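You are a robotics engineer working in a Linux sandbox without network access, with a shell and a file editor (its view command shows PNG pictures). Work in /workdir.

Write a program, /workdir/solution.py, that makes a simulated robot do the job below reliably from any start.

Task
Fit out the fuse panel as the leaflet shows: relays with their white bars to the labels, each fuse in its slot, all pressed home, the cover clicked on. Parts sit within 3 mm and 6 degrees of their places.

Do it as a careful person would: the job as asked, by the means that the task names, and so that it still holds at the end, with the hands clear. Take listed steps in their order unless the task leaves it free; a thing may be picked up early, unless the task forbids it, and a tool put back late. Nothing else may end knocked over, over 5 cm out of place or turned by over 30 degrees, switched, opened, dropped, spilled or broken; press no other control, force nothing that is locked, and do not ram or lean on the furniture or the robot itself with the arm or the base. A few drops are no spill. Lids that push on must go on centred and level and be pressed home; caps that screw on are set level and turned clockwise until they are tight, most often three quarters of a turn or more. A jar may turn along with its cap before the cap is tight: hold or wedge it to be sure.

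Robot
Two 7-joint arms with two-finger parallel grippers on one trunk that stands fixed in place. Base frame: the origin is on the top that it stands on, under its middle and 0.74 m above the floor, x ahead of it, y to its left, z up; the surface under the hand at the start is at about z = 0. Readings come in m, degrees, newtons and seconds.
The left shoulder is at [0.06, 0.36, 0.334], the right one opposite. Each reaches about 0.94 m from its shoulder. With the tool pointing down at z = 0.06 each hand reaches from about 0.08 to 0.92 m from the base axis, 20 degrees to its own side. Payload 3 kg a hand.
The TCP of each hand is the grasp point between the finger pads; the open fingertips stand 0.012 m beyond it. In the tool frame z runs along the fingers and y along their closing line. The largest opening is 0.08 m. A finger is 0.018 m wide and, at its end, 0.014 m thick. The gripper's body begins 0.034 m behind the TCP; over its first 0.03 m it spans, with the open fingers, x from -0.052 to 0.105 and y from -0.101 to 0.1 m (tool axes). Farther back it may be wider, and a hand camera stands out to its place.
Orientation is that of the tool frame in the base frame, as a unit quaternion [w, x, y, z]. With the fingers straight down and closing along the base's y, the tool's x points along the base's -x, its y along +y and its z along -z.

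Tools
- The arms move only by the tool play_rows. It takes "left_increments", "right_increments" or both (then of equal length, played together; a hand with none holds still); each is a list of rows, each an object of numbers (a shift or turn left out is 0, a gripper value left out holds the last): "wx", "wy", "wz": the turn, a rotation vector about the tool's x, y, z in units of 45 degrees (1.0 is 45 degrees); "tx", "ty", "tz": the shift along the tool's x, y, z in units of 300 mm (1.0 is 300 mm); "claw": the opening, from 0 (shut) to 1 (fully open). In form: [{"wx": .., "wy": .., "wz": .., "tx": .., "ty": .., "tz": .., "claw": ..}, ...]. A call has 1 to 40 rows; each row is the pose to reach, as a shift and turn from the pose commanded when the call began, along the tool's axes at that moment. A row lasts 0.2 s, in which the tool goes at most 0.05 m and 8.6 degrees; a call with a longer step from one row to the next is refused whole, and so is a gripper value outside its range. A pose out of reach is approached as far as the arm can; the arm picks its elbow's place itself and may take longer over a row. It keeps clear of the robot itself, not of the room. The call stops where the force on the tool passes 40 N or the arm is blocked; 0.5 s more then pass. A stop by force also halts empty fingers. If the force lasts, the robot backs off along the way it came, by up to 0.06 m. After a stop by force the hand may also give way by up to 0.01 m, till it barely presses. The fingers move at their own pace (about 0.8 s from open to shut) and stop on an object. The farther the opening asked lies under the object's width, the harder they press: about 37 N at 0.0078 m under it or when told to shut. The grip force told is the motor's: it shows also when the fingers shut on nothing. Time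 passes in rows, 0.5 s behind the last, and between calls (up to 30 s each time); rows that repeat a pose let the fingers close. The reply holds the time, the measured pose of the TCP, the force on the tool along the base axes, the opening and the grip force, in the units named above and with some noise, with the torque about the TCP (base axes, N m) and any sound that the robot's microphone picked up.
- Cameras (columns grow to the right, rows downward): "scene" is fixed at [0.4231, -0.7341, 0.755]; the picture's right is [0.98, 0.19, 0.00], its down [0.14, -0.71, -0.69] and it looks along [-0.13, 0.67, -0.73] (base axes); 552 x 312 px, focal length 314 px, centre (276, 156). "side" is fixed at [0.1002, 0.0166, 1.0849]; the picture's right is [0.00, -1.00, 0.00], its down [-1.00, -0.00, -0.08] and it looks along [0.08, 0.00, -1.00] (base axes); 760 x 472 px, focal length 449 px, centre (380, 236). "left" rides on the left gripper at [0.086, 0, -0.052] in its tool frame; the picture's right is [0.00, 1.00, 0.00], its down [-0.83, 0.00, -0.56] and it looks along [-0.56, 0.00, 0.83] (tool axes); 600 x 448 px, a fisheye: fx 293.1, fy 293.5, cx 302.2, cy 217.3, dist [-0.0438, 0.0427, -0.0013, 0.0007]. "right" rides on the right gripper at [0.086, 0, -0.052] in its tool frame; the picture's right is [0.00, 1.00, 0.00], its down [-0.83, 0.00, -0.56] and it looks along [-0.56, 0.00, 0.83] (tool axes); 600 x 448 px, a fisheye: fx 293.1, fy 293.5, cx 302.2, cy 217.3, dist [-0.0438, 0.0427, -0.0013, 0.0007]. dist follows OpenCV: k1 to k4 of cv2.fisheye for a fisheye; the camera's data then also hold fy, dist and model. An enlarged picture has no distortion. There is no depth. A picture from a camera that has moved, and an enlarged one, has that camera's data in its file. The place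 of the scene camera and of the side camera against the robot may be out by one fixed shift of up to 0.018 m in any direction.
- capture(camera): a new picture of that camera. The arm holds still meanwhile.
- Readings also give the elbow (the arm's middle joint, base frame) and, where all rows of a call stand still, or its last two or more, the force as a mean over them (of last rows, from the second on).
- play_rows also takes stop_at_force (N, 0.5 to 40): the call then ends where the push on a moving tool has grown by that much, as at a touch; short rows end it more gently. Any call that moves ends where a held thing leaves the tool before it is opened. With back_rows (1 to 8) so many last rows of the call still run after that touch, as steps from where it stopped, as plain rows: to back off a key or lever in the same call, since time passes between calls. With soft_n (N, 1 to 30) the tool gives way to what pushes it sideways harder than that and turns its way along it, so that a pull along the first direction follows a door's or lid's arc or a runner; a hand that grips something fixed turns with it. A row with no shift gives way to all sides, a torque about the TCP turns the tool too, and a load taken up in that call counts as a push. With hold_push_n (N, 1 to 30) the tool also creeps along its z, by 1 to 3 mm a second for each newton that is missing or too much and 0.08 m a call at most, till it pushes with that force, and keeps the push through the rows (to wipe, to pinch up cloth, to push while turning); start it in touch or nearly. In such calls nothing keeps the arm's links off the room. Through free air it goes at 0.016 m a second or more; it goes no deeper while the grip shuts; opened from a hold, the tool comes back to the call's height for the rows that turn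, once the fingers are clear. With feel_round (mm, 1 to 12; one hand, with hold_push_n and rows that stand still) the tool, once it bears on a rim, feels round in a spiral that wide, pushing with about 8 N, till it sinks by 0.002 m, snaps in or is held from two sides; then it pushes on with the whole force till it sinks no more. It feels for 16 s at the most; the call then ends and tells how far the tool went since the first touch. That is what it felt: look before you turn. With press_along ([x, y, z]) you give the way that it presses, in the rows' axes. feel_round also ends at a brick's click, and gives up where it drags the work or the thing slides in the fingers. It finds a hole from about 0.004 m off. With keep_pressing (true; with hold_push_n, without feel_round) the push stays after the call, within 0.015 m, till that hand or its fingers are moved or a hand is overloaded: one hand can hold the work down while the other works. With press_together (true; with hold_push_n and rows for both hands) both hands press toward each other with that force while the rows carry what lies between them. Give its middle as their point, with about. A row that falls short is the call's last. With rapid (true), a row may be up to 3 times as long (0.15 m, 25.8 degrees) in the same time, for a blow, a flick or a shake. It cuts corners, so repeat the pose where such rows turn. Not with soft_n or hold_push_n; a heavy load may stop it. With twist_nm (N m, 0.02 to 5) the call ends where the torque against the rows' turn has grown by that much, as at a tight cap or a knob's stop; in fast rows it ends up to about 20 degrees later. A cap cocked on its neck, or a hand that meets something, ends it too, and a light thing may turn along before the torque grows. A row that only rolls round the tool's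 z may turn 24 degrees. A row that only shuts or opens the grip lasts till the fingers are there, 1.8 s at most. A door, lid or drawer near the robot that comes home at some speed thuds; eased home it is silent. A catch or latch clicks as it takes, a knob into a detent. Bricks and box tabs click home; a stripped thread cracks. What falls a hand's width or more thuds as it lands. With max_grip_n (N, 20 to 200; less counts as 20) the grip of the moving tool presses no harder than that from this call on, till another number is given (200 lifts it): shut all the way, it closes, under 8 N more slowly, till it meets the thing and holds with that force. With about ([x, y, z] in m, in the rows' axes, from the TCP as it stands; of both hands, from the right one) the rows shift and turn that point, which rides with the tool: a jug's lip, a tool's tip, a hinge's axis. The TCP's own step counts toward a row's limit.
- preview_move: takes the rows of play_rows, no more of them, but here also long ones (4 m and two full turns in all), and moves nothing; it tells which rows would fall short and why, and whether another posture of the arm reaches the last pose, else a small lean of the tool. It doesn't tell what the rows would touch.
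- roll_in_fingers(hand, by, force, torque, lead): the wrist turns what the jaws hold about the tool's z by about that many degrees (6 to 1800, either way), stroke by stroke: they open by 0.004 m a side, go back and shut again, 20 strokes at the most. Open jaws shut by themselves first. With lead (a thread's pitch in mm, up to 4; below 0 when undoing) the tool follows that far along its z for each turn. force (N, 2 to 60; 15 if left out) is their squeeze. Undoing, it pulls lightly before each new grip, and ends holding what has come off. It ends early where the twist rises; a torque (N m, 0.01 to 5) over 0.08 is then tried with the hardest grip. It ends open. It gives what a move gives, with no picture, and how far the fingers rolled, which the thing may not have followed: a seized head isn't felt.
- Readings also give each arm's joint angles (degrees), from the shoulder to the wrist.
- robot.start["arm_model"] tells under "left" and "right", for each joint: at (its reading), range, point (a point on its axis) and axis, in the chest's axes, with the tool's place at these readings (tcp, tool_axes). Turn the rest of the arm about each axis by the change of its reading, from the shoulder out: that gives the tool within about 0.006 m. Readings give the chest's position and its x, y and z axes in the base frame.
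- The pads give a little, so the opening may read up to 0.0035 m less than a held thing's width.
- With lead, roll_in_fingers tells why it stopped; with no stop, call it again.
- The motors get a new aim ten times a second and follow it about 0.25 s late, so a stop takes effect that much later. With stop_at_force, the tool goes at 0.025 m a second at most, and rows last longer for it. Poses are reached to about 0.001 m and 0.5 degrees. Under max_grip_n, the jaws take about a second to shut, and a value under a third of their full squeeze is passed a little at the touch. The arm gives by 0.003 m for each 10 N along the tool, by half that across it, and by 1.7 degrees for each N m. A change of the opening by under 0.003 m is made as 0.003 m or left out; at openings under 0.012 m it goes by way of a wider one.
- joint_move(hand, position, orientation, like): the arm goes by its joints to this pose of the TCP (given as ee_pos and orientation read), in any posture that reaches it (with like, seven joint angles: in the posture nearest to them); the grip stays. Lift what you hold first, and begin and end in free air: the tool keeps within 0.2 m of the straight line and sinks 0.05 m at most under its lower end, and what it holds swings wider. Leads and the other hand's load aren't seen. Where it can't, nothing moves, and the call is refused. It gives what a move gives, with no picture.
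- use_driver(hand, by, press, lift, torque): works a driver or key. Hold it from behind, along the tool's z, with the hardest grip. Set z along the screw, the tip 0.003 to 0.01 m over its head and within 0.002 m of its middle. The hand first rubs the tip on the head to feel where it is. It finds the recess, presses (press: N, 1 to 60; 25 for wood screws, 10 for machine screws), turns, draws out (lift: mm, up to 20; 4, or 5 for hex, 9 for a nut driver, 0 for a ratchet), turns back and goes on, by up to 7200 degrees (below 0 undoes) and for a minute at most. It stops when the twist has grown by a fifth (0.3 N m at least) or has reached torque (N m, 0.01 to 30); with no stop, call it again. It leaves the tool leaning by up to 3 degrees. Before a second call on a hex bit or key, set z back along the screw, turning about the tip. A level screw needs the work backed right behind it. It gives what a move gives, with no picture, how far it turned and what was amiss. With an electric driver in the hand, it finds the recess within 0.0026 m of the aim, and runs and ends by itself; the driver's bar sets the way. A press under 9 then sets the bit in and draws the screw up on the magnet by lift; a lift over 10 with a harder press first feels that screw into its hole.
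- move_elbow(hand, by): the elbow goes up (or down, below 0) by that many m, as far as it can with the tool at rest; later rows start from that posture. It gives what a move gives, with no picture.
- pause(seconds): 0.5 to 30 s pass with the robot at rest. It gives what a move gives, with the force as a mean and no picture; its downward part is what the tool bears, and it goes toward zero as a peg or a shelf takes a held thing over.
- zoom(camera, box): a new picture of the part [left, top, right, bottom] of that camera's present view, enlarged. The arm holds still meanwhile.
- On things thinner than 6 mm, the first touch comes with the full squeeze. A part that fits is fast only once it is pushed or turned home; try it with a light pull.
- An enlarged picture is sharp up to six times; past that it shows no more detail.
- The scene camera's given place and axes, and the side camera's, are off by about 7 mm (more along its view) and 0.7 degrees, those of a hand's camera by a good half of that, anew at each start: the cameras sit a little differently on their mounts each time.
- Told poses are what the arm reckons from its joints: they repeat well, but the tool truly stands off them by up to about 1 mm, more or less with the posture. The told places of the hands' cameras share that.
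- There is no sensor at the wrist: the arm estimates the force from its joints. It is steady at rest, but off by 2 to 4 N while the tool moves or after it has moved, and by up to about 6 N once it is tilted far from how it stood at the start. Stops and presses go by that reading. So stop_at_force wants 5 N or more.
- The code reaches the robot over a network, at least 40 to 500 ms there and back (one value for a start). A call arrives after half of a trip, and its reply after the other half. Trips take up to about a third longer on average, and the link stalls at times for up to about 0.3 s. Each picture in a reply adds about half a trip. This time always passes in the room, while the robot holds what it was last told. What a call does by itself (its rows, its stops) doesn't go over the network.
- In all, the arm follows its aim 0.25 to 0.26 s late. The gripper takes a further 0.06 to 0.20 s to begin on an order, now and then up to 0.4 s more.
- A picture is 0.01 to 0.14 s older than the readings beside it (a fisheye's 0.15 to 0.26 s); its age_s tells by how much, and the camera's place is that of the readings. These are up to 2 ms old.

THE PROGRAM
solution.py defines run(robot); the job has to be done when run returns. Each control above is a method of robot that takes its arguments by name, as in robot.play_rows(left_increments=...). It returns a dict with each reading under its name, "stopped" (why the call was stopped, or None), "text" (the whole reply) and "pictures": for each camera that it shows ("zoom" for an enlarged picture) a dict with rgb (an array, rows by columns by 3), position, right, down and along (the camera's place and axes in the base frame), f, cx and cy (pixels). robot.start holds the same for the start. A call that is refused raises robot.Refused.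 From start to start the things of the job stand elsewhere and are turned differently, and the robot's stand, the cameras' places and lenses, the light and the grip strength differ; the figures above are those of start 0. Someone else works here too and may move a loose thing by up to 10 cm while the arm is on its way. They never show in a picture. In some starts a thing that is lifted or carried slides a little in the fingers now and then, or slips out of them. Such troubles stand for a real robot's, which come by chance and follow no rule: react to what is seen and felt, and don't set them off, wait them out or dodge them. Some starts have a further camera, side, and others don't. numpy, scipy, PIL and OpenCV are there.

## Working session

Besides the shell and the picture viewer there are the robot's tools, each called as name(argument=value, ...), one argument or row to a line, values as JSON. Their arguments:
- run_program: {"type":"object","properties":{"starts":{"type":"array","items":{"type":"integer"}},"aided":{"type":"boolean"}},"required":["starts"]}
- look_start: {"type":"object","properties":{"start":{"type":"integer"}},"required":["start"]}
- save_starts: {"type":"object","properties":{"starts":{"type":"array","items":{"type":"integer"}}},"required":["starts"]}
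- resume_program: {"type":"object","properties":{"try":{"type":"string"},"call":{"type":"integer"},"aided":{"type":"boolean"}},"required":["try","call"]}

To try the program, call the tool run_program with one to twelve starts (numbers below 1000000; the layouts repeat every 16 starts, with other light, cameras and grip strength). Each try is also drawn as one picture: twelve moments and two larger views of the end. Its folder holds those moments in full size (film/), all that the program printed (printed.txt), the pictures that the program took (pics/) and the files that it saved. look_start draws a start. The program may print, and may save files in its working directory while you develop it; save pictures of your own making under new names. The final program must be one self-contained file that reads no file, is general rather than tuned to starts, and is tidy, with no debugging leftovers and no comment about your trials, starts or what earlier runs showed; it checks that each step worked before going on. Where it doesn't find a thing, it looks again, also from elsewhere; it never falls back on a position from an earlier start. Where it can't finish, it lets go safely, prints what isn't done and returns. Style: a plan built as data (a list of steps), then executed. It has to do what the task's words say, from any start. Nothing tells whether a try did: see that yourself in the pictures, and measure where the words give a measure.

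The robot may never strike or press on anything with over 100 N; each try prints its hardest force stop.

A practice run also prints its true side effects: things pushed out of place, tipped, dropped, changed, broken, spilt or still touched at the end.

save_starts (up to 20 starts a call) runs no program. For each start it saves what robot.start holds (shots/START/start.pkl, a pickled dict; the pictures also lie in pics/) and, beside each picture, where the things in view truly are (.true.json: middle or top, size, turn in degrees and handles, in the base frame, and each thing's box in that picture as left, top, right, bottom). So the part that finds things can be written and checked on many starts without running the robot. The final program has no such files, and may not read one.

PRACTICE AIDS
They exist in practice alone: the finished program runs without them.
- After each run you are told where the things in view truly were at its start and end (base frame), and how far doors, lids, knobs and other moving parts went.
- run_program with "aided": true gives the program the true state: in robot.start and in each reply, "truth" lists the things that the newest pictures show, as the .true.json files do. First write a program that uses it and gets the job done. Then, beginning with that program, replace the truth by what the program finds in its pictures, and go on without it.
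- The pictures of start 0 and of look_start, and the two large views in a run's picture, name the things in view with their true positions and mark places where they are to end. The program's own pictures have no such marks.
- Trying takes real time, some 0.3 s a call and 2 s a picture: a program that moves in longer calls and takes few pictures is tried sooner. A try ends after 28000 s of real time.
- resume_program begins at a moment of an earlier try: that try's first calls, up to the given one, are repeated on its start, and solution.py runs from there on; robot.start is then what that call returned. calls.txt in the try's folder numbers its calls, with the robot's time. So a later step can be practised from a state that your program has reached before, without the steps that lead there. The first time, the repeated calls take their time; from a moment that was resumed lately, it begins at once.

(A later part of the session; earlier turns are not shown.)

View /workdir/v/a.png

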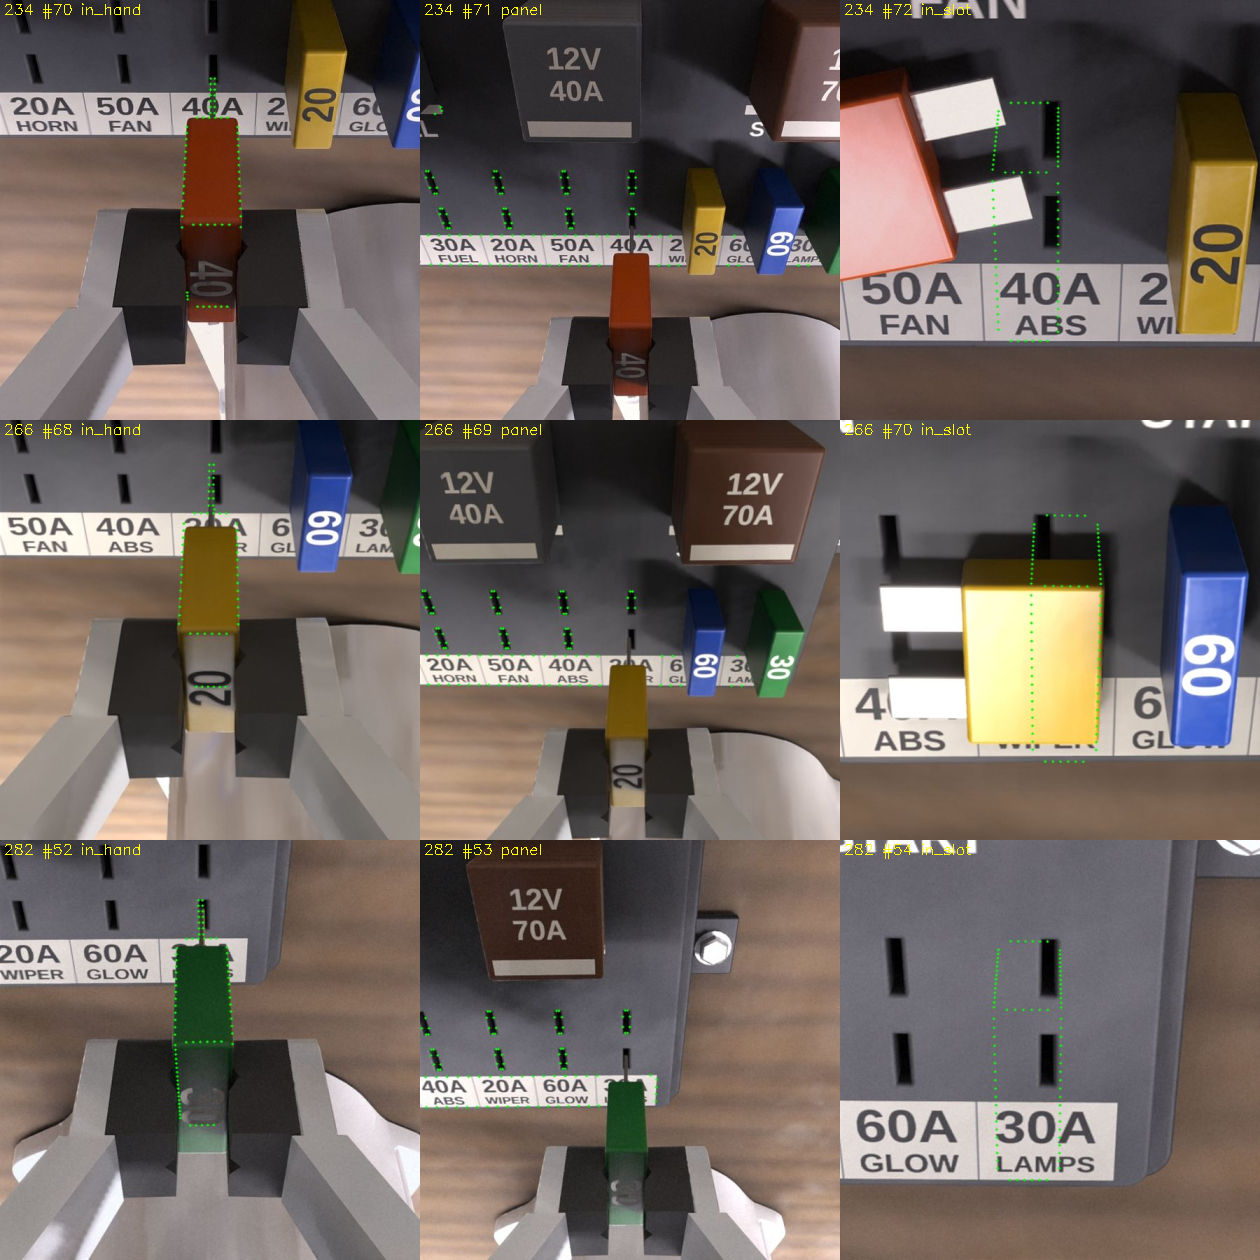

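```bash
cd /workdir; ls; wc -l src/*; cat src/60_job.py
```

```text
dev
pics
runs
shots
solution.py
src
src_013
src_024
src_026
src_028
src_030
src_032
src_037
start0
v
    31 src/00_head.py
   122 src/10_geom.py
   126 src/20_robot.py
   196 src/30_see.py
   152 src/35_things.py
   129 src/37_chart.py
   270 src/40_rig.py
   122 src/45_grasp.py
   396 src/50_scene.py
   689 src/60_job.py
  2233 total
# ---------------------------------------------------------------- doing the job

HOLDER_SPOTS = [(x * MM, y * MM, 0) for y in (0, 56, -56) for x in (12, -55)]
HANDLE_GRIPS = [(cost, tool_down((0, 0, tip_drop(tilt) + 1.8 * MM), yaw, tilt)) for yaw in (0, 180)
                for cost, tilt in ((0, 15), (0.15, 0), (0.3, 30), (0.5, -15), (1, 45), (1, -25))]
COVER_SEATS = [COVER_SEAT @ turn("z", yaw) for yaw in (90, -90)]
COVER_BALLS = np.array([(x, y, -21, 26) for x in np.linspace(-82, 82, 5) for y in (-40, 0, 40)]) * MM
PART_BALLS = np.array([[0, 0, -5, 25]]) * MM
NUDGES = np.array([(0, 0, 0), (0, 0, 0), (0, 1, 0), (0, -1, 0), (1, 0, 0), (-1, 0, 0)]) * 0.8 * MM
HOVER, OVER_PANEL = 0.095, 0.075
TOUCH, PUSHES = 7, (17, 24, 30, 36)
HARD = 3

# What a hand holds (a part, or None for the cover), its pose in the tool frame, and how it is held.
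Hold = namedtuple("Hold", "hand part pose way")
ANYHOW, BY_SIDE, BY_HEAD = range(3)


def cheapest(ways):
    """The way with the least cost, which is its first item; None if there is no possible one."""
    return min((way for way in ways if np.isfinite(way[0])), key=lambda way: way[0], default=None)


class Job:
    """The steps of the job. Each may be called again after it has raised Trouble."""

    def __init__(self, robot):
        self.scene = Scene(robot)
        self.rig = self.scene.rig
        self.hold, self.troubles_with_hold = None, 0
        self.meeting = None
        self.cover_clicked = False

    # ---- looking round

    def draw_back(self):
        for hand in HANDS:
            x, _, z = self.rig.aim[hand][:3, 3]
            self.rig.slide(hand, raised(self.rig.aim[hand], max(0.36 - z, 0)), 0.045)
            self.rig.slide(hand, shift(min(0.42 - x, 0)) @ self.rig.aim[hand], 0.045)

    def survey(self):
        self.scene.survey()
        self.scene.find_parts(self.scene.survey_views, 12)

    # ---- holding

    def take_hold(self, hold):
        """Note what is held, so that the arm's ways leave room for it."""
        self.hold = hold
        self.rig.load = {hand: np.zeros((0, 4)) for hand in HANDS}
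        if hold is not None:
            self.rig.load[hold.hand] = placed_balls(hold.pose, PART_BALLS if hold.part else COVER_BALLS)

    def drop_hold(self):
        """Note that the hand is empty, and where its load was last."""
        self.scene.lost_at = self.rig.pose(self.hold.hand) @ self.hold.pose
        self.take_hold(None)

    def check_hold(self):
        hand, part, _, _ = self.hold
        if self.rig.opening(hand) < 4 * MM:
            self.drop_hold()
            raise Trouble(f"{part or 'the cover'} is not in the {hand} hand")

    def measure_hold(self):
        hand, part, held, _ = self.hold
        self.check_hold()
        self.take_hold(self.hold._replace(pose=self.scene.part_in_hand(hand, part.kind, held)))
        return self.hold.pose

    def carry(self, poses):
        self.check_hold()
        try:
            self.rig.travel(self.hold.hand, poses)
        finally:
            self.check_hold()

    def let_go(self):
        self.rig.grip(self.hold.hand, self.rig.opening(self.hold.hand) + 9 * MM)
        self.drop_hold()

    def effort_down(self, hand, tool, height=HOVER):
        return self.rig.effort(hand, [raised(tool, height), tool])

    def take(self, hand, tool, part, pose, way):
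        """From above, grip the thing that rests at `pose`, and lift it."""
        rig, scene = self.rig, self.scene
        try:
            rig.slide(hand, raised(tool, max(0.066 - tool[2, 3] + FINGERTIP, 0.02)), 0.02)
            rig.slide(hand, tool, 0.005, hold=1, stop_at_force=TOUCH)
            if norm(rig.pose(hand)[:3, 3] - tool[:3, 3]) > 2.5 * MM:
                raise Trouble(f"the fingers were stopped short of {part or 'the cover'}")
            rig.grip(hand, 0)
            DEBUG("picked", None, (hand, rig.opening(hand)))
            held = inv(rig.pose(hand)) @ pose
            if part is None:
                scene.cover = None
            else:
                scene.loose.remove(part)
                across = apply(held, part.kind.corners)[:, 1]
                held = shift(y=-(across.max() + across.min()) / 2) @ held
            self.take_hold(Hold(hand, part, held, way))
            self.troubles_with_hold = 0
        finally:
            rig.slide(hand, raised(tool, HOVER), 0.014)
        self.check_hold()

    # ---- choosing a hand and a grasp

    def seats(self, kind, slot, held):
        """The tool's poses that have a part, held at `held`, home in its slot."""
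        return [self.scene.panel @ slot @ kind.seat @ way @ inv(held) for way in kind.turns]

    def best_seat(self, hand, kind, slot, held):
        """The cost and index of the easiest of those poses; the camera should look over empty slots."""
        costs = []
        for tool in self.seats(kind, slot, held):
            behind = apply(tool, [23 * MM, 0, 13 * MM])
            taken = any(norm(part.pose[:3, 3] - behind) < 10 * MM for part in self.scene.seated)
            costs.append(self.effort_down(hand, tool, OVER_PANEL) + 0.4 * taken)
        return min(costs), int(np.argmin(costs))

    def ways_to_pass(self, part, slot):
        """The costs, hands and grasps that easily take a part straight to the other hand."""
        doubt = 1.5 * MM * sum(part.setbacks.values())
        for grasp in grasps(part, grown(self.scene.boxes(part), doubt), True)[:1]:
            held = inv(head_grasp(inv(grasp.tool) @ part.pose, 90 * part.pinched))
            seating = {hand: self.best_seat(OTHER[hand], part.kind, slot, held)[0] for hand in HANDS}
            for hand in HANDS:
                taking = grasp.cost + part.setbacks[hand, BY_SIDE] + self.effort_down(hand, grasp.tool)
                if grasp.cost < 1.2 and taking < 2.5 and seating[hand] <= min(seating.values()) + 1.2:
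                    yield taking + seating[hand], part, hand, grasp

    def way_to_lift(self, part, more_boxes=()):
        """The cost, hand and grasp for taking a part up anyhow."""
        ways, tried = [], []
        doubt = MM * sum(part.setbacks[hand, ANYHOW] for hand in HANDS)
        boxes = [*self.scene.boxes(part), *more_boxes]
        for grasp in grasps(part, grown(boxes, min(doubt, 1.4 * MM)), False) or grasps(part, boxes, False):
            if len(tried) > 14 or any(grasp.cost > way[0] for way in ways):
                break
            if not any(np.allclose(grasp.tool[:3, :3], other, atol=0.01) for other in tried):
                tried.append(grasp.tool[:3, :3])
                ways += [(grasp.cost + self.effort_down(hand, grasp.tool) + part.setbacks[hand, ANYHOW], hand, grasp)
                         for hand in HANDS]
        return cheapest(ways)

    def lifting_cost(self, part, more_boxes=()):
        way = self.way_to_lift(part, more_boxes)
        return np.inf if way is None else way[0]

    def way_to_drag(self, part):
        """The cost, hand, tool's pose, opening and shift for drawing a part away, with that of lifting it there."""
        boxes, start = self.scene.boxes(part), part.pose
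        floor = apply(start, part.kind.corners)[:, 2].min()
        starts = [(cost + self.rig.effort(hand, [backed(tool, HOVER), tool]), cost, hand, tool, opening)
                  for cost, tool, opening in touches(part, boxes) for hand in HANDS]
        ways = []
        for pull in pulls(part, boxes):
            part.pose = shift(*pull) @ start
            lifting = min(self.lifting_cost(part), 9 - 20 * norm(pull)) + 5 * norm(pull)
            part.pose = start
            for least, cost, hand, tool, opening in sorted(starts, key=lambda way: way[0])[:16]:
                path = [backed(tool, HOVER), tool, shift(*pull) @ tool, shift(*pull) @ backed(tool, HOVER)]
                tools = np.vstack([np.linspace(a, b, 12) for a, b in zip(path, path[1:])])
                if all(lifting + least < way[0] for way in ways) and clearance(tools, opening, boxes, floor).min() > MM:
                    ways.append((lifting + cost + self.rig.effort(hand, path), hand, tool, opening, pull))
        return cheapest(ways)

    # ---- picking up and laying down

    def hover(self, part, hand, above, tool, opening):
        """Go above a pose of the tool at a part, and look again; gives the pose that fits what is seen."""
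        rig, scene = self.rig, self.scene
        rig.travel(hand, [above, tool])
        rig.grip(hand, opening)
        in_part = inv(part.pose) @ tool
        if not scene.look_again(hand, part):
            scene.forget(part)
            raise Trouble(f"{part} isn't where it was")
        tool, floor = part.pose @ in_part, apply(part.pose, part.kind.corners)[:, 2].min()
        for other in scene.loose:
            if other is not part and clearance(tool[None], opening, other.boxes(), floor)[0] < 5 * MM:
                scene.look_again(hand, other)
        if clearance(tool[None], opening, scene.boxes(part), floor)[0] < 0:
            raise Trouble(f"{part} lies nearer to its neighbours than it seemed")
        return tool

    def pick(self, part, hand, grasp, way):
        part.setbacks[hand, way] += 1
        tool = self.hover(part, hand, raised(grasp.tool, HOVER), grasp.tool, grasp.opening)
        self.take(hand, tool, part, part.pose, way)
        part.setbacks[hand, way] -= 1

    def drag(self, part, hand, tool, opening, pull):
        """Feel for a part's top, and draw it along with the fingertips pressed on it."""
        rig = self.rig
        part.drags += 1
        tool = self.hover(part, hand, backed(tool, HOVER), tool, opening)
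        deepest = raised(tool, -np.ptp(apply(part.pose, corners(part.kind.body))[:, 2]) / 2)
        rig.slide(hand, backed(raised(tool, 4 * MM), 0.03), 0.02)
        if not rig.slide(hand, raised(tool, 4 * MM), 0.005, stop_at_force=TOUCH)["stopped"]:
            rig.slide(hand, deepest, 0.0015, stop_at_force=TOUCH)
        top, place = rig.pose(hand)[2, 3], part.pose[:3, 3]
        DEBUG("felt", None, (rig.force(hand), top - tool[2, 3], top - deepest[2, 3]))
        if top > deepest[2, 3] + 2 * MM:
            rig.slide(hand, raised(rig.aim[hand], top - 2.5 * MM - rig.aim[hand][2, 3]), 0.001, hold=2)
            DEBUG("drag", None, (rig.force(hand), rig.pose(hand)[2, 3] - tool[2, 3]))
            rig.slide(hand, shift(*pull) @ rig.aim[hand], 0.004, hold=1, stop_at_force=3 * TOUCH)
            DEBUG("drag", None, (rig.force(hand), rig.pose(hand)[:3, 3] - tool[:3, 3]))
            place = place + pull
        rig.slide(hand, backed(rig.aim[hand], HOVER), 0.014)
        try:
            self.find_again(part, place, hand)
        except Trouble:
            rig.unreached[hand].append(tool)
            raise

    def find_again(self, part, place, hand):
        """List a part anew that this hand has left at that place."""
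        scene = self.scene
        scene.loose = [other for other in scene.loose if other is not part]
        found = scene.identify(self.rig.look(hand, place, 0.045), place, [part.kind], 14 * MM)
        if found is None:
            scene.lost_at = shift(*place)
            raise Trouble(f"{part} isn't seen where it was left")
        part.pose, part.setbacks = found.pose, Counter()
        scene.loose.append(part)

    def poses_to_lay_a_part(self):
        """The tool's poses that have the held part lying on a free spot of the holder, the best first."""
        hand, part, held, _ = self.hold
        opening = self.rig.opening(hand) + 9 * MM
        spots = [spot for spot in apply(self.scene.holder, HOLDER_SPOTS)
                 if all(norm(other.pose[:2, 3] - spot[:2]) > 0.052 for other in self.scene.loose)]
        for (_, tilt), spot, yaw in itertools.product(laying_tilts(part.kind, held)[:12], spots,
                                                      (90 * SIDE[hand], -90 * SIDE[hand], 180)):
            R = tool_down((0, 0, 0), 0, tilt) @ rotation_of(held)
            tool = part.kind.resting(spot, HOLDER_TOP, spun(R, yaw - heading(-R[:3, 2]))) @ inv(held)
            tool = raised(tool, max(0.3 * MM, HOLDER_TOP + MM - apply(tool, finger_points(opening))[:, 2].min()))
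            if clearance(tool[None], opening, self.scene.boxes(), HOLDER_TOP)[0] > 3 * MM:
                yield tool

    def poses_to_lay_the_cover(self):
        """The tool's poses that have the cover on the holder or, while parts need that, in the open nearby."""
        scene, (hand, _, held, _) = self.scene, self.hold
        if len(scene.seated) == len(FITTINGS):
            return [raised(scene.holder, COVER_TOP - MM) @ turn("z", yaw) @ inv(held) for yaw in (90, -90, 0, 180)]
        below = levelled(self.rig.pose(hand) @ held, COVER_TOP - MM)
        spots = [shift(*step) @ below for step in grid(0.15, 0.03)]
        spots = [T for T in spots if T[0, 3] > 0.12 and abs(T[1, 3] - scene.panel[1, 3]) < 0.45]
        rooms = [(box_gap(scene.boxes(), placed_balls(T, COVER_BALLS)[None])[0], T) for T in spots]
        return [T @ inv(held) for room, T in sorted(rooms, key=lambda pair: -pair[0]) if room > 0.01]

    def lay_down(self):
        """Lay down what is held: a part on its side, the cover on its rim."""
        rig = self.rig
        hand, part, held, _ = self.hold
        tools = self.poses_to_lay_a_part() if part else self.poses_to_lay_the_cover()
        tool = next((tool for tool in tools if self.effort_down(hand, tool) < 2), None)
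        if tool is None:
            raise Trouble(f"there is no room to lay down {part or 'the cover'}")
        self.carry([raised(tool, HOVER), tool])
        try:
            rig.slide(hand, raised(tool, 0.025), 0.02)
            rig.slide(hand, tool, 0.003, hold=1, stop_at_force=TOUCH)
            self.check_hold()
            self.let_go()
        finally:
            rig.slide(hand, raised(tool, HOVER), 0.02)
        if part:
            self.find_again(part, (tool @ held)[:3, 3], hand)

    def free(self, part):
        """Lay a part on the holder.

        Where that is hard, a neighbour goes there or the part is drawn into the open; at worst the cover makes way.
        """
        way = self.way_to_lift(part)
        if way is None or way[0] > HARD:
            for other in self.scene.loose:
                close = other is not part and norm(other.pose[:3, 3] - part.pose[:3, 3]) < 0.06
                other_way = close and self.way_to_lift(other)
                if other_way and other_way[0] <= HARD:
                    part, way = other, other_way
                    break
            else:
                dragging = self.way_to_drag(part)
                if dragging and (way is None or dragging[0] + 1 + 2 * part.drags < way[0]):
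< truncated lines 318-415 >
...er, width + 13 * MM)
                raise Trouble(f"the {taker} hand missed {part}")
        except Trouble:
            rig.slide(taker, backed(tool, 0.1), 0.02)
            raise
        DEBUG("took", None, (rig.opening(taker), rig.force(taker), rig.force(giver)))
        rig.grip(giver, rig.opening(giver) + 13 * MM)
        self.take_hold(Hold(taker, part, inv(grasp), BY_HEAD))
        rig.slide(giver, backed(rig.aim[giver], 0.1), 0.02)
        self.check_hold()

    # ---- pressing home

    def enter(self, hand, home, travel):
        """Line the tool up above `home`, and lower it a little past where its load enters, `travel` above home.

        Gives the aim for home, making up for what the arm falls short, or None if the load doesn't enter.
        """
        rig, above = self.rig, raised(home, travel + 3 * MM)
        rig.slide(hand, above, 0.006, hold=2)
        self.check_hold()
        off = (above - rig.pose(hand))[:2, 3]
        if not alike(above, rig.pose(hand), 4 * MM, 3):
            raise Trouble(f"the {hand} arm falls short of its place over the panel")
        if norm(off) > 0.25 * MM:
            home = shift(*off) @ home
            rig.slide(hand, shift(*off) @ above, hold=2)
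        rig.slide(hand, raised(home, travel - 5.5 * MM), 0.002, hold=2)
        self.check_hold()
        depth = home[2, 3] + travel - rig.pose(hand)[2, 3]
        DEBUG("entry", None, (off, depth, rig.force(hand), rig.read["stopped"]))
        return home if depth > 2.2 * MM else None

    def push(self, hand, home):
        """Push ever harder, by aiming below `home`, until a snap is heard; then ease off. Tells whether it was.

        The arm gives upward and outward, the more the further it reaches. A side load would jam the part,
        so the aim also moves toward the shoulder, and away from any side load that is left.
        """
        rig, snaps = self.rig, self.rig.snaps
        inward, aside = FOOT_PLACES[HANDS.index(hand)] - home[:2, 3], np.zeros(2)
        for force in PUSHES:
            beyond = force * (0.2 + 0.68 * inward @ inward) * MM
            aim = shift(*aside + 0.45 * inward * (beyond + 2 * MM), -beyond) @ home
            stopped = rig.slide(hand, aim, 2 * MM, hold=3)["stopped"]
            DEBUG("push", None, (rig.force(hand), rig.pose(hand)[2, 3] - home[2, 3], rig.snaps - snaps, stopped))
            if stopped or rig.snaps > snaps:
                break
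            aside += 0.2 * MM * rig.force(hand)[:2]
        rig.slide(hand, raised(home, rig.pose(hand)[2, 3] - home[2, 3]), 0.004)
        return rig.snaps > snaps

    def wedge(self, hand, goal):
        """Aim ever further below `goal` until the tool has come down to it; then ease off."""
        rig = self.rig
        for beyond in np.arange(2, 9) * MM:
            if rig.slide(hand, raised(goal, -beyond), MM, hold=2)["stopped"] or rig.pose(hand)[2, 3] < goal[2, 3]:
                break
        DEBUG("wedge", None, (beyond, rig.force(hand), rig.pose(hand)[2, 3] - goal[2, 3]))
        rig.slide(hand, raised(goal, MM), 2 * MM, hold=1)

    def press_on(self, top, low_enough):
        """Press with shut fingers on a top that will have this pose when home.

        Tells whether it snapped, or else the fingers came down to less than `low_enough` above that.
        """
        rig = self.rig
        ways = [(cost, tool_down(raised(top, tip_drop(tilt))[:3, 3], heading(top[:3, 1]) + yaw + more, tilt))
                for cost, yaw, tilt in ((0, 0, 0), (0.5, 90, 0), (1, 0, 20), (1, 0, -20)) for more in (0, 180)]
        way = cheapest((cost + self.effort_down(hand, tool, 0.06), hand, tool) for cost, tool in ways for hand in HANDS)
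        if way is None:
            raise Trouble("no hand can press there")
        _, hand, home = way
        rig.travel(hand, [raised(home, 0.06), home])
        rig.grip(hand, 0)
        rig.slide(hand, raised(home, 15 * MM), 0.015)
        rig.slide(hand, raised(home, 4 * MM), 0.003)
        is_home = any(self.push(hand, home) or rig.pose(hand)[2, 3] < home[2, 3] + low_enough for _ in range(2))
        rig.slide(hand, raised(home, OVER_PANEL), 0.015)
        return is_home

    def line_up(self, slot, way, nudge):
        """Look at the held part and its slot from just above; the tool's pose that will have it home."""
        hand, part, held, _ = self.hold
        kind = part.kind
        self.rig.slide(hand, raised(self.seats(kind, slot, held)[way], kind.travel + 0.024), 0.015, hold=1)
        held = self.measure_hold()
        tool = self.seats(kind, slot, held)[way]
        boxes = placed(self.scene.panel, PANEL_BOXES) + [other.boxes()[0] for other in self.scene.seated]
        lowest = raised(tool, (kind.travel - 4 * MM) * part.pinched)
        if tool[2, 2] > -0.88 or clearance(lowest[None], self.rig.opening(hand) + 5 * MM, boxes, 0)[0] < 0:
            self.take_hold(self.hold._replace(way=ANYHOW))
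            raise Trouble(f"{part} has slid too far in the {hand} hand")
        seen = self.scene.slot_seen(hand, slot, placed(held, kind.shape.boxes))
        return shift(*apply(seen @ kind.seat, kind.tips + nudge) - apply(tool @ held, kind.tips)) @ tool

    def insert(self, slot):
        """Push the part that is held by its head into its slot, and let go. A pinched one is only wedged in."""
        rig, scene = self.rig, self.scene
        hand, part, held, _ = self.hold
        kind, seat, snaps = part.kind, scene.panel @ slot @ part.kind.seat, rig.snaps
        _, way = self.best_seat(hand, kind, slot, held)
        tool = self.seats(kind, slot, held)[way]
        self.carry([raised(tool, OVER_PANEL), tool])
        try:
            homes = (self.enter(hand, self.line_up(slot, way, nudge), kind.travel) for nudge in NUDGES)
            home = next((home for home in homes if home is not None), None)
            if home is None:
                raise Trouble(f"{part} doesn't enter its slot")
            if part.pinched:
                self.wedge(hand, raised(home, kind.travel - 4.8 * MM))
            elif not self.push(hand, home):
                off = inv(seat) @ rig.pose(hand) @ self.measure_hold()
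                if norm(off[:2, 3]) > 3.5 * MM or off[2, 3] > kind.travel - 2.5 * MM:
                    raise Trouble(f"{part} didn't go into its slot")
            self.let_go()
        except Trouble:
            if self.hold is not None and self.hold.way == BY_HEAD and self.troubles_with_hold:
                rig.unreached[hand].append(tool)
            raise
        finally:
            rig.slide(hand, raised(rig.aim[hand], 0.03), 0.01)
            rig.slide(hand, raised(tool, OVER_PANEL), 0.02)
        height = scene.height_in_slot(rig.look(hand, seat[:3, 3], 0.03), kind, slot)
        if height is None and rig.snaps == snaps:
            raise Trouble(f"{part} isn't seen in its slot")
        part.pose, part.home = seat, rig.snaps > snaps and (height is None or height < 3 * MM)
        scene.seated.append(part)
        scene.lost_at = None

    def part_in(self, kind, colour, slot):
        """The part in this slot, if any; one that was lost over it may have dropped in."""
        scene, seat = self.scene, self.scene.panel @ slot @ kind.seat
        part = next((part for part in scene.seated if np.allclose(part.pose, seat)), None)
        if part is None and scene.lost_at is not None and norm((scene.lost_at - seat)[:2, 3]) < 0.02:
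            views = scene.close_ups(seat[:3, 3], 0.04, 2)
            if any(scene.height_in_slot(view, kind, slot) is not None for view in views):
                part, scene.lost_at = Part(kind, seat, colour), None
                scene.seated.append(part)
        return part

    def fit(self, kind, colour, slot):
        if self.hold is not None and self.hold.way == ANYHOW:
            self.lay_down()
        if self.hold is None and self.part_in(kind, colour, slot) is None:
            self.fetch(kind, colour, slot)
        if self.hold is not None:
            if self.hold.way == BY_SIDE:
                self.pass_over()
            self.insert(slot)
        part = self.part_in(kind, colour, slot)
        part.home = part.home or self.press_on(part.pose @ shift(z=kind.half[2]), 3 * MM)
        if not part.home:
            raise Trouble(f"{part} doesn't go home")

    # ---- the cover

    def cover_seat(self, hand, held):
        """The cost and the cover's pose in the panel's frame for the easier way round."""
        return min(((self.effort_down(hand, self.scene.panel @ seat @ inv(held), OVER_PANEL), seat)
                    for seat in COVER_SEATS), key=lambda way: way[0])

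    def take_the_cover(self, most):
        """Take the cover by its handle; gives the cost of putting it on from that grip, which counts up to `most`."""
        rig, scene = self.rig, self.scene
        scene.locate_the_cover()
        ways = []
        for hand, (cost, grip) in itertools.product(HANDS, HANDLE_GRIPS):
            tool = scene.cover @ grip
            if clearance(tool[None], 0.04, scene.boxes(COVER_BOXES), 0)[0] > 5 * MM:
                seating = self.cover_seat(hand, inv(grip))[0]
                ways.append((cost + self.effort_down(hand, tool) + min(seating, most), seating, hand, grip))
        if cheapest(ways) is None:
            raise Trouble("the cover can't be taken")
        _, seating, hand, grip = cheapest(ways)
        DEBUG("direct", None, ("the cov er", hand, cheapest(ways)[0], np.degrees(np.arcsin(grip[2, 0])), seating))
        rig.travel(hand, [raised(scene.cover @ grip, HOVER), scene.cover @ grip])
        rig.grip(hand, 2 * HANDLE[1][1] + 20 * MM)
        scene.lost_at, scene.cover = scene.cover, scene.cover_near(rig.look(hand), scene.cover)
        if scene.cover is None or not alike(scene.cover, scene.lost_at, 0.02, 12):
            raise Trouble("the cover isn't where it was")
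        self.take(hand, scene.cover @ grip, None, scene.cover, ANYHOW)
        return seating

    def fetch_the_cover(self):
        """Take the cover; by way of the holder where no hand can both take it and put it on."""
        if self.take_the_cover(HARD) > HARD:
            self.lay_down()
            self.take_the_cover(np.inf)

    def line_up_the_cover(self, seat, height, nudge):
        """Look at the held cover and the panel from this height; the tool's pose that will have it home."""
        hand, _, held, _ = self.hold
        self.rig.slide(hand, raised(self.scene.panel @ seat @ inv(held), height), 0.01, hold=2)
        self.check_hold()
        held, panel = self.scene.cover_over_panel(hand, held)
        self.take_hold(self.hold._replace(pose=held))
        return levelled(panel @ shift(*1.5 * nudge), panel[2, 3]) @ seat @ inv(held)

    def put_the_cover_on(self):
        rig, snaps = self.rig, self.rig.snaps
        hand, _, held, _ = self.hold
        _, seat = self.cover_seat(hand, held)
        tool = self.scene.panel @ seat @ inv(held)
        self.carry([raised(tool, OVER_PANEL), tool])
        try:
            self.line_up_the_cover(seat, 0.045, NUDGES[0])
            homes = (self.enter(hand, self.line_up_the_cover(seat, 0.016, nudge), COVER_TRAVEL) for nudge in NUDGES)
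            home = next((home for home in homes if home is not None), None)
            if home is None:
                raise Trouble("the cover doesn't go over the panel's edge")
            self.push(hand, home)
            self.let_go()
            self.cover_clicked = rig.snaps > snaps
        except Trouble:
            if self.hold is not None and self.troubles_with_hold:
                rig.unreached[hand].append(tool)
            raise
        finally:
            rig.slide(hand, raised(rig.aim[hand], 0.03), 0.01)
            rig.slide(hand, raised(tool, HOVER), 0.02)

    def cover_is_on(self):
        self.scene.locate_the_cover()
        return any(alike(self.scene.cover, self.scene.panel @ seat, 9 * MM, 3) for seat in COVER_SEATS)

    def close(self):
        if self.hold is None and not self.cover_is_on():
            self.fetch_the_cover()
        if self.hold is not None:
            self.put_the_cover_on()
        if not self.cover_is_on():
            raise Trouble("the cover doesn't sit on the panel")
        if not self.cover_clicked:
            top = self.scene.panel @ COVER_SEATS[0] @ shift(z=2 * HANDLE[1][2])
            self.cover_clicked = self.press_on(top, -np.inf)
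        if not self.cover_clicked:
            self.fetch_the_cover()
            raise Trouble("the cover didn't click")

    # ---- between and after the steps

    def recover(self):
        """After trouble: a thing that has given trouble twice is laid down, to be taken afresh."""
        if self.hold is not None:
            self.rig.call("pause", seconds=0.5)
            self.check_hold()
            self.troubles_with_hold += 1
            self.rig.park(OTHER[self.hold.hand])
            if self.troubles_with_hold > 1:
                self.lay_down()

    def clear_hands(self):
        if not all([self.rig.park(hand) for hand in HANDS]):
            raise Trouble("an arm has no way out")

    def let_go_safely(self):
        """Lay what is held on the holder, or else on what is under it, and take the hands away."""
        if self.hold is not None:
            attempt("lay down", self.lay_down)
        if self.hold is not None:
            hand, above = self.hold.hand, self.rig.aim[self.hold.hand]
            self.rig.slide(hand, raised(above, FINGERTIP - above[2, 3]), 0.01, stop_at_force=TOUCH)
            self.let_go()
            self.rig.slide(hand, above, 0.02)
        self.clear_hands()


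Step = namedtuple("Step", "name action arguments")
PLAN = ([Step("draw the hands back", Job.draw_back, ()),
         Step("find the things", Job.survey, ()),
         Step("clear the panel's edge", Job.clear_the_panels_edge, ())]
        + [Step(f"fit the {colour} {kind.name}", Job.fit, (kind, colour, slot)) for kind, colour, slot in FITTINGS]
        + [Step("put the cover on", Job.close, ()),
           Step("clear the hands", Job.clear_hands, ())])
ATTEMPTS = 20


def attempt(name, action, *arguments):
    """Run an action; tells whether it worked. A fit or a search that has nothing to go on counts as trouble too."""
    try:
        action(*arguments)
    except (Trouble, ValueError) as trouble:
        DEBUG("trouble", None, f"{name}: {trouble}" + ("" if isinstance(trouble, Trouble) else __import__("traceback").format_exc()))
        print(f"{name}: {trouble}")
        return False
    return True


def run(robot):
    job = Job(robot)
    for k, step in enumerate(PLAN):
        DEBUG("step", None, step.name, job)
        for _ in range(ATTEMPTS):
            if attempt(step.name, step.action, job, *step.arguments):
                break
            attempt("recover", job.recover)
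        else:
            attempt("let go", job.let_go_safely)
            print("Not done:", "; ".join(left.name for left in PLAN[k:]))
            return
    print("The panel is fitted out and closed.")
```

```bash
cd /workdir; sed -n 315,420p src/60_job.py
```

```text
            part = next(filter(hemmed_in, self.scene.loose), None)
            if part is None:
                break
            self.free(part)

    def fetch(self, kind, colour, slot):
        """Take up a part so that it can be passed on; to be pinched, if a hand across its width has no room."""
        across = inv(tool_down((0, 0, 13 * MM), 90))
        tight = kind is FUSE and all(self.best_seat(hand, kind, slot, across)[0] > HARD for hand in HANDS)
        for _ in range(5):
            self.scene.find_all_parts()
            parts = [part for part in self.scene.loose if part.kind is kind and part.colour == colour]
            for part in parts:
                part.pinched = tight
            way = cheapest(way for part in parts for way in self.ways_to_pass(part, slot))
            if way is not None:
                DEBUG("direct", None, (str(way[1]), way[2], way[0], way[3].cost))
                return self.pick(*way[1:], BY_SIDE)
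            self.free(min(parts, key=lambda part: sum(part.setbacks.values())))
        raise Trouble(f"no {colour} {kind.name} lies so that it can be passed on")

    # ---- passing from hand to hand

    def meeting_place(self):
        """Where the hands meet: low over the holder if they can, else near it."""
        def cost(place):
            poses = {hand: tool_down(place, 90 * SIDE[hand], -45) for hand in HANDS}
            efforts = [self.rig.effort(hand, [backed(pose, 0.08), pose]) for hand, pose in poses.items()]
            return 2 * norm(place[:2] - [x, y]) + sum(efforts)

        if self.meeting is None:
            x, y = self.scene.holder[:2, 3]
            self.meeting = min((np.array([x + ahead, across, 0.135]) for ahead in (0.02, 0.07)
                                for across in (y, y - 0.05, y + 0.05, y / 2, 0)), key=cost)
        return self.meeting

    def hold_out(self):
        """Offer the held part's head to the other hand; gives that hand's pose in the part's frame."""
        rig = self.rig
        giver, part, held, _ = self.hold
        meeting = tool_down(self.meeting_place(), -90 * SIDE[giver], -55 if part.pinched else -45)
        offer = meeting @ inv(head_grasp(held)) @ inv(held)
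        self.carry([backed(offer, 0.09), offer])
        rig.slide(giver, offer)
        held = self.measure_hold()
        fingers = apply(inv(held), finger_points(rig.opening(giver)))
        beside = np.abs(fingers @ head_grasp(held)[:3, 0]) < 13 * MM
        highest = part.kind.half[2] - 6 * MM
        tips = highest if part.pinched else max([*fingers[beside, 2] + 2.3 * MM, -2 * MM])
        if tips > highest or abs(rig.opening(giver) - 2 * part.kind.half[0]) > 3 * MM:
            self.take_hold(self.hold._replace(way=ANYHOW))
            raise Trouble(f"{part} sits badly in the {giver} hand")
        return head_grasp(held, -90 * SIDE[giver] * part.pinched, tips + FINGERTIP)

    def pass_over(self):
        """The other hand takes the part by its head."""
        rig, grasp = self.rig, self.hold_out()
        giver, part, held, _ = self.hold
        taker, width = OTHER[giver], 2 * part.kind.half[int(part.pinched)]
        tool = rig.pose(giver) @ held @ grasp
        rig.grip(taker, width + 13 * MM)
        rig.travel(taker, [backed(tool, 0.07), tool], make_room=False)
        try:
            rig.slide(taker, backed(tool, 0.03), 0.02, hold=1)
            self.check_hold()
            pose, roll = self.scene.part_on_offer(taker, part.kind, tool @ inv(grasp))
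            grasp = inv(roll) @ grasp
            tool = pose @ grasp
            rig.slide(taker, tool, 0.005, hold=1, stop_at_force=TOUCH)
            self.check_hold()
            if norm(rig.pose(taker)[:3, 3] - tool[:3, 3]) > 2.5 * MM:
                raise Trouble(f"the {taker} hand was stopped short of {part}")
            if abs(rig.grip(taker, 0) - width) > 3 * MM:
                rig.grip(taker, width + 13 * MM)
                raise Trouble(f"the {taker} hand missed {part}")
        except Trouble:
            rig.slide(taker, backed(tool, 0.1), 0.02)
            raise
        DEBUG("took", None, (rig.opening(taker), rig.force(taker), rig.force(giver)))
        rig.grip(giver, rig.opening(giver) + 13 * MM)
        self.take_hold(Hold(taker, part, inv(grasp), BY_HEAD))
        rig.slide(giver, backed(rig.aim[giver], 0.1), 0.02)
        self.check_hold()

    # ---- pressing home

    def enter(self, hand, home, travel):
        """Line the tool up above `home`, and lower it a little past where its load enters, `travel` above home.

        Gives the aim for home, making up for what the arm falls short, or None if the load doesn't enter.
        """
        rig, above = self.rig, raised(home, travel + 3 * MM)
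        rig.slide(hand, above, 0.006, hold=2)
        self.check_hold()
        off = (above - rig.pose(hand))[:2, 3]
        if not alike(above, rig.pose(hand), 4 * MM, 3):
            raise Trouble(f"the {hand} arm falls short of its place over the panel")
        if norm(off) > 0.25 * MM:
            home = shift(*off) @ home
            rig.slide(hand, shift(*off) @ above, hold=2)
        rig.slide(hand, raised(home, travel - 5.5 * MM), 0.002, hold=2)
        self.check_hold()
        depth = home[2, 3] + travel - rig.pose(hand)[2, 3]
        DEBUG("entry", None, (off, depth, rig.force(hand), rig.read["stopped"]))
        return home if depth > 2.2 * MM else None
```

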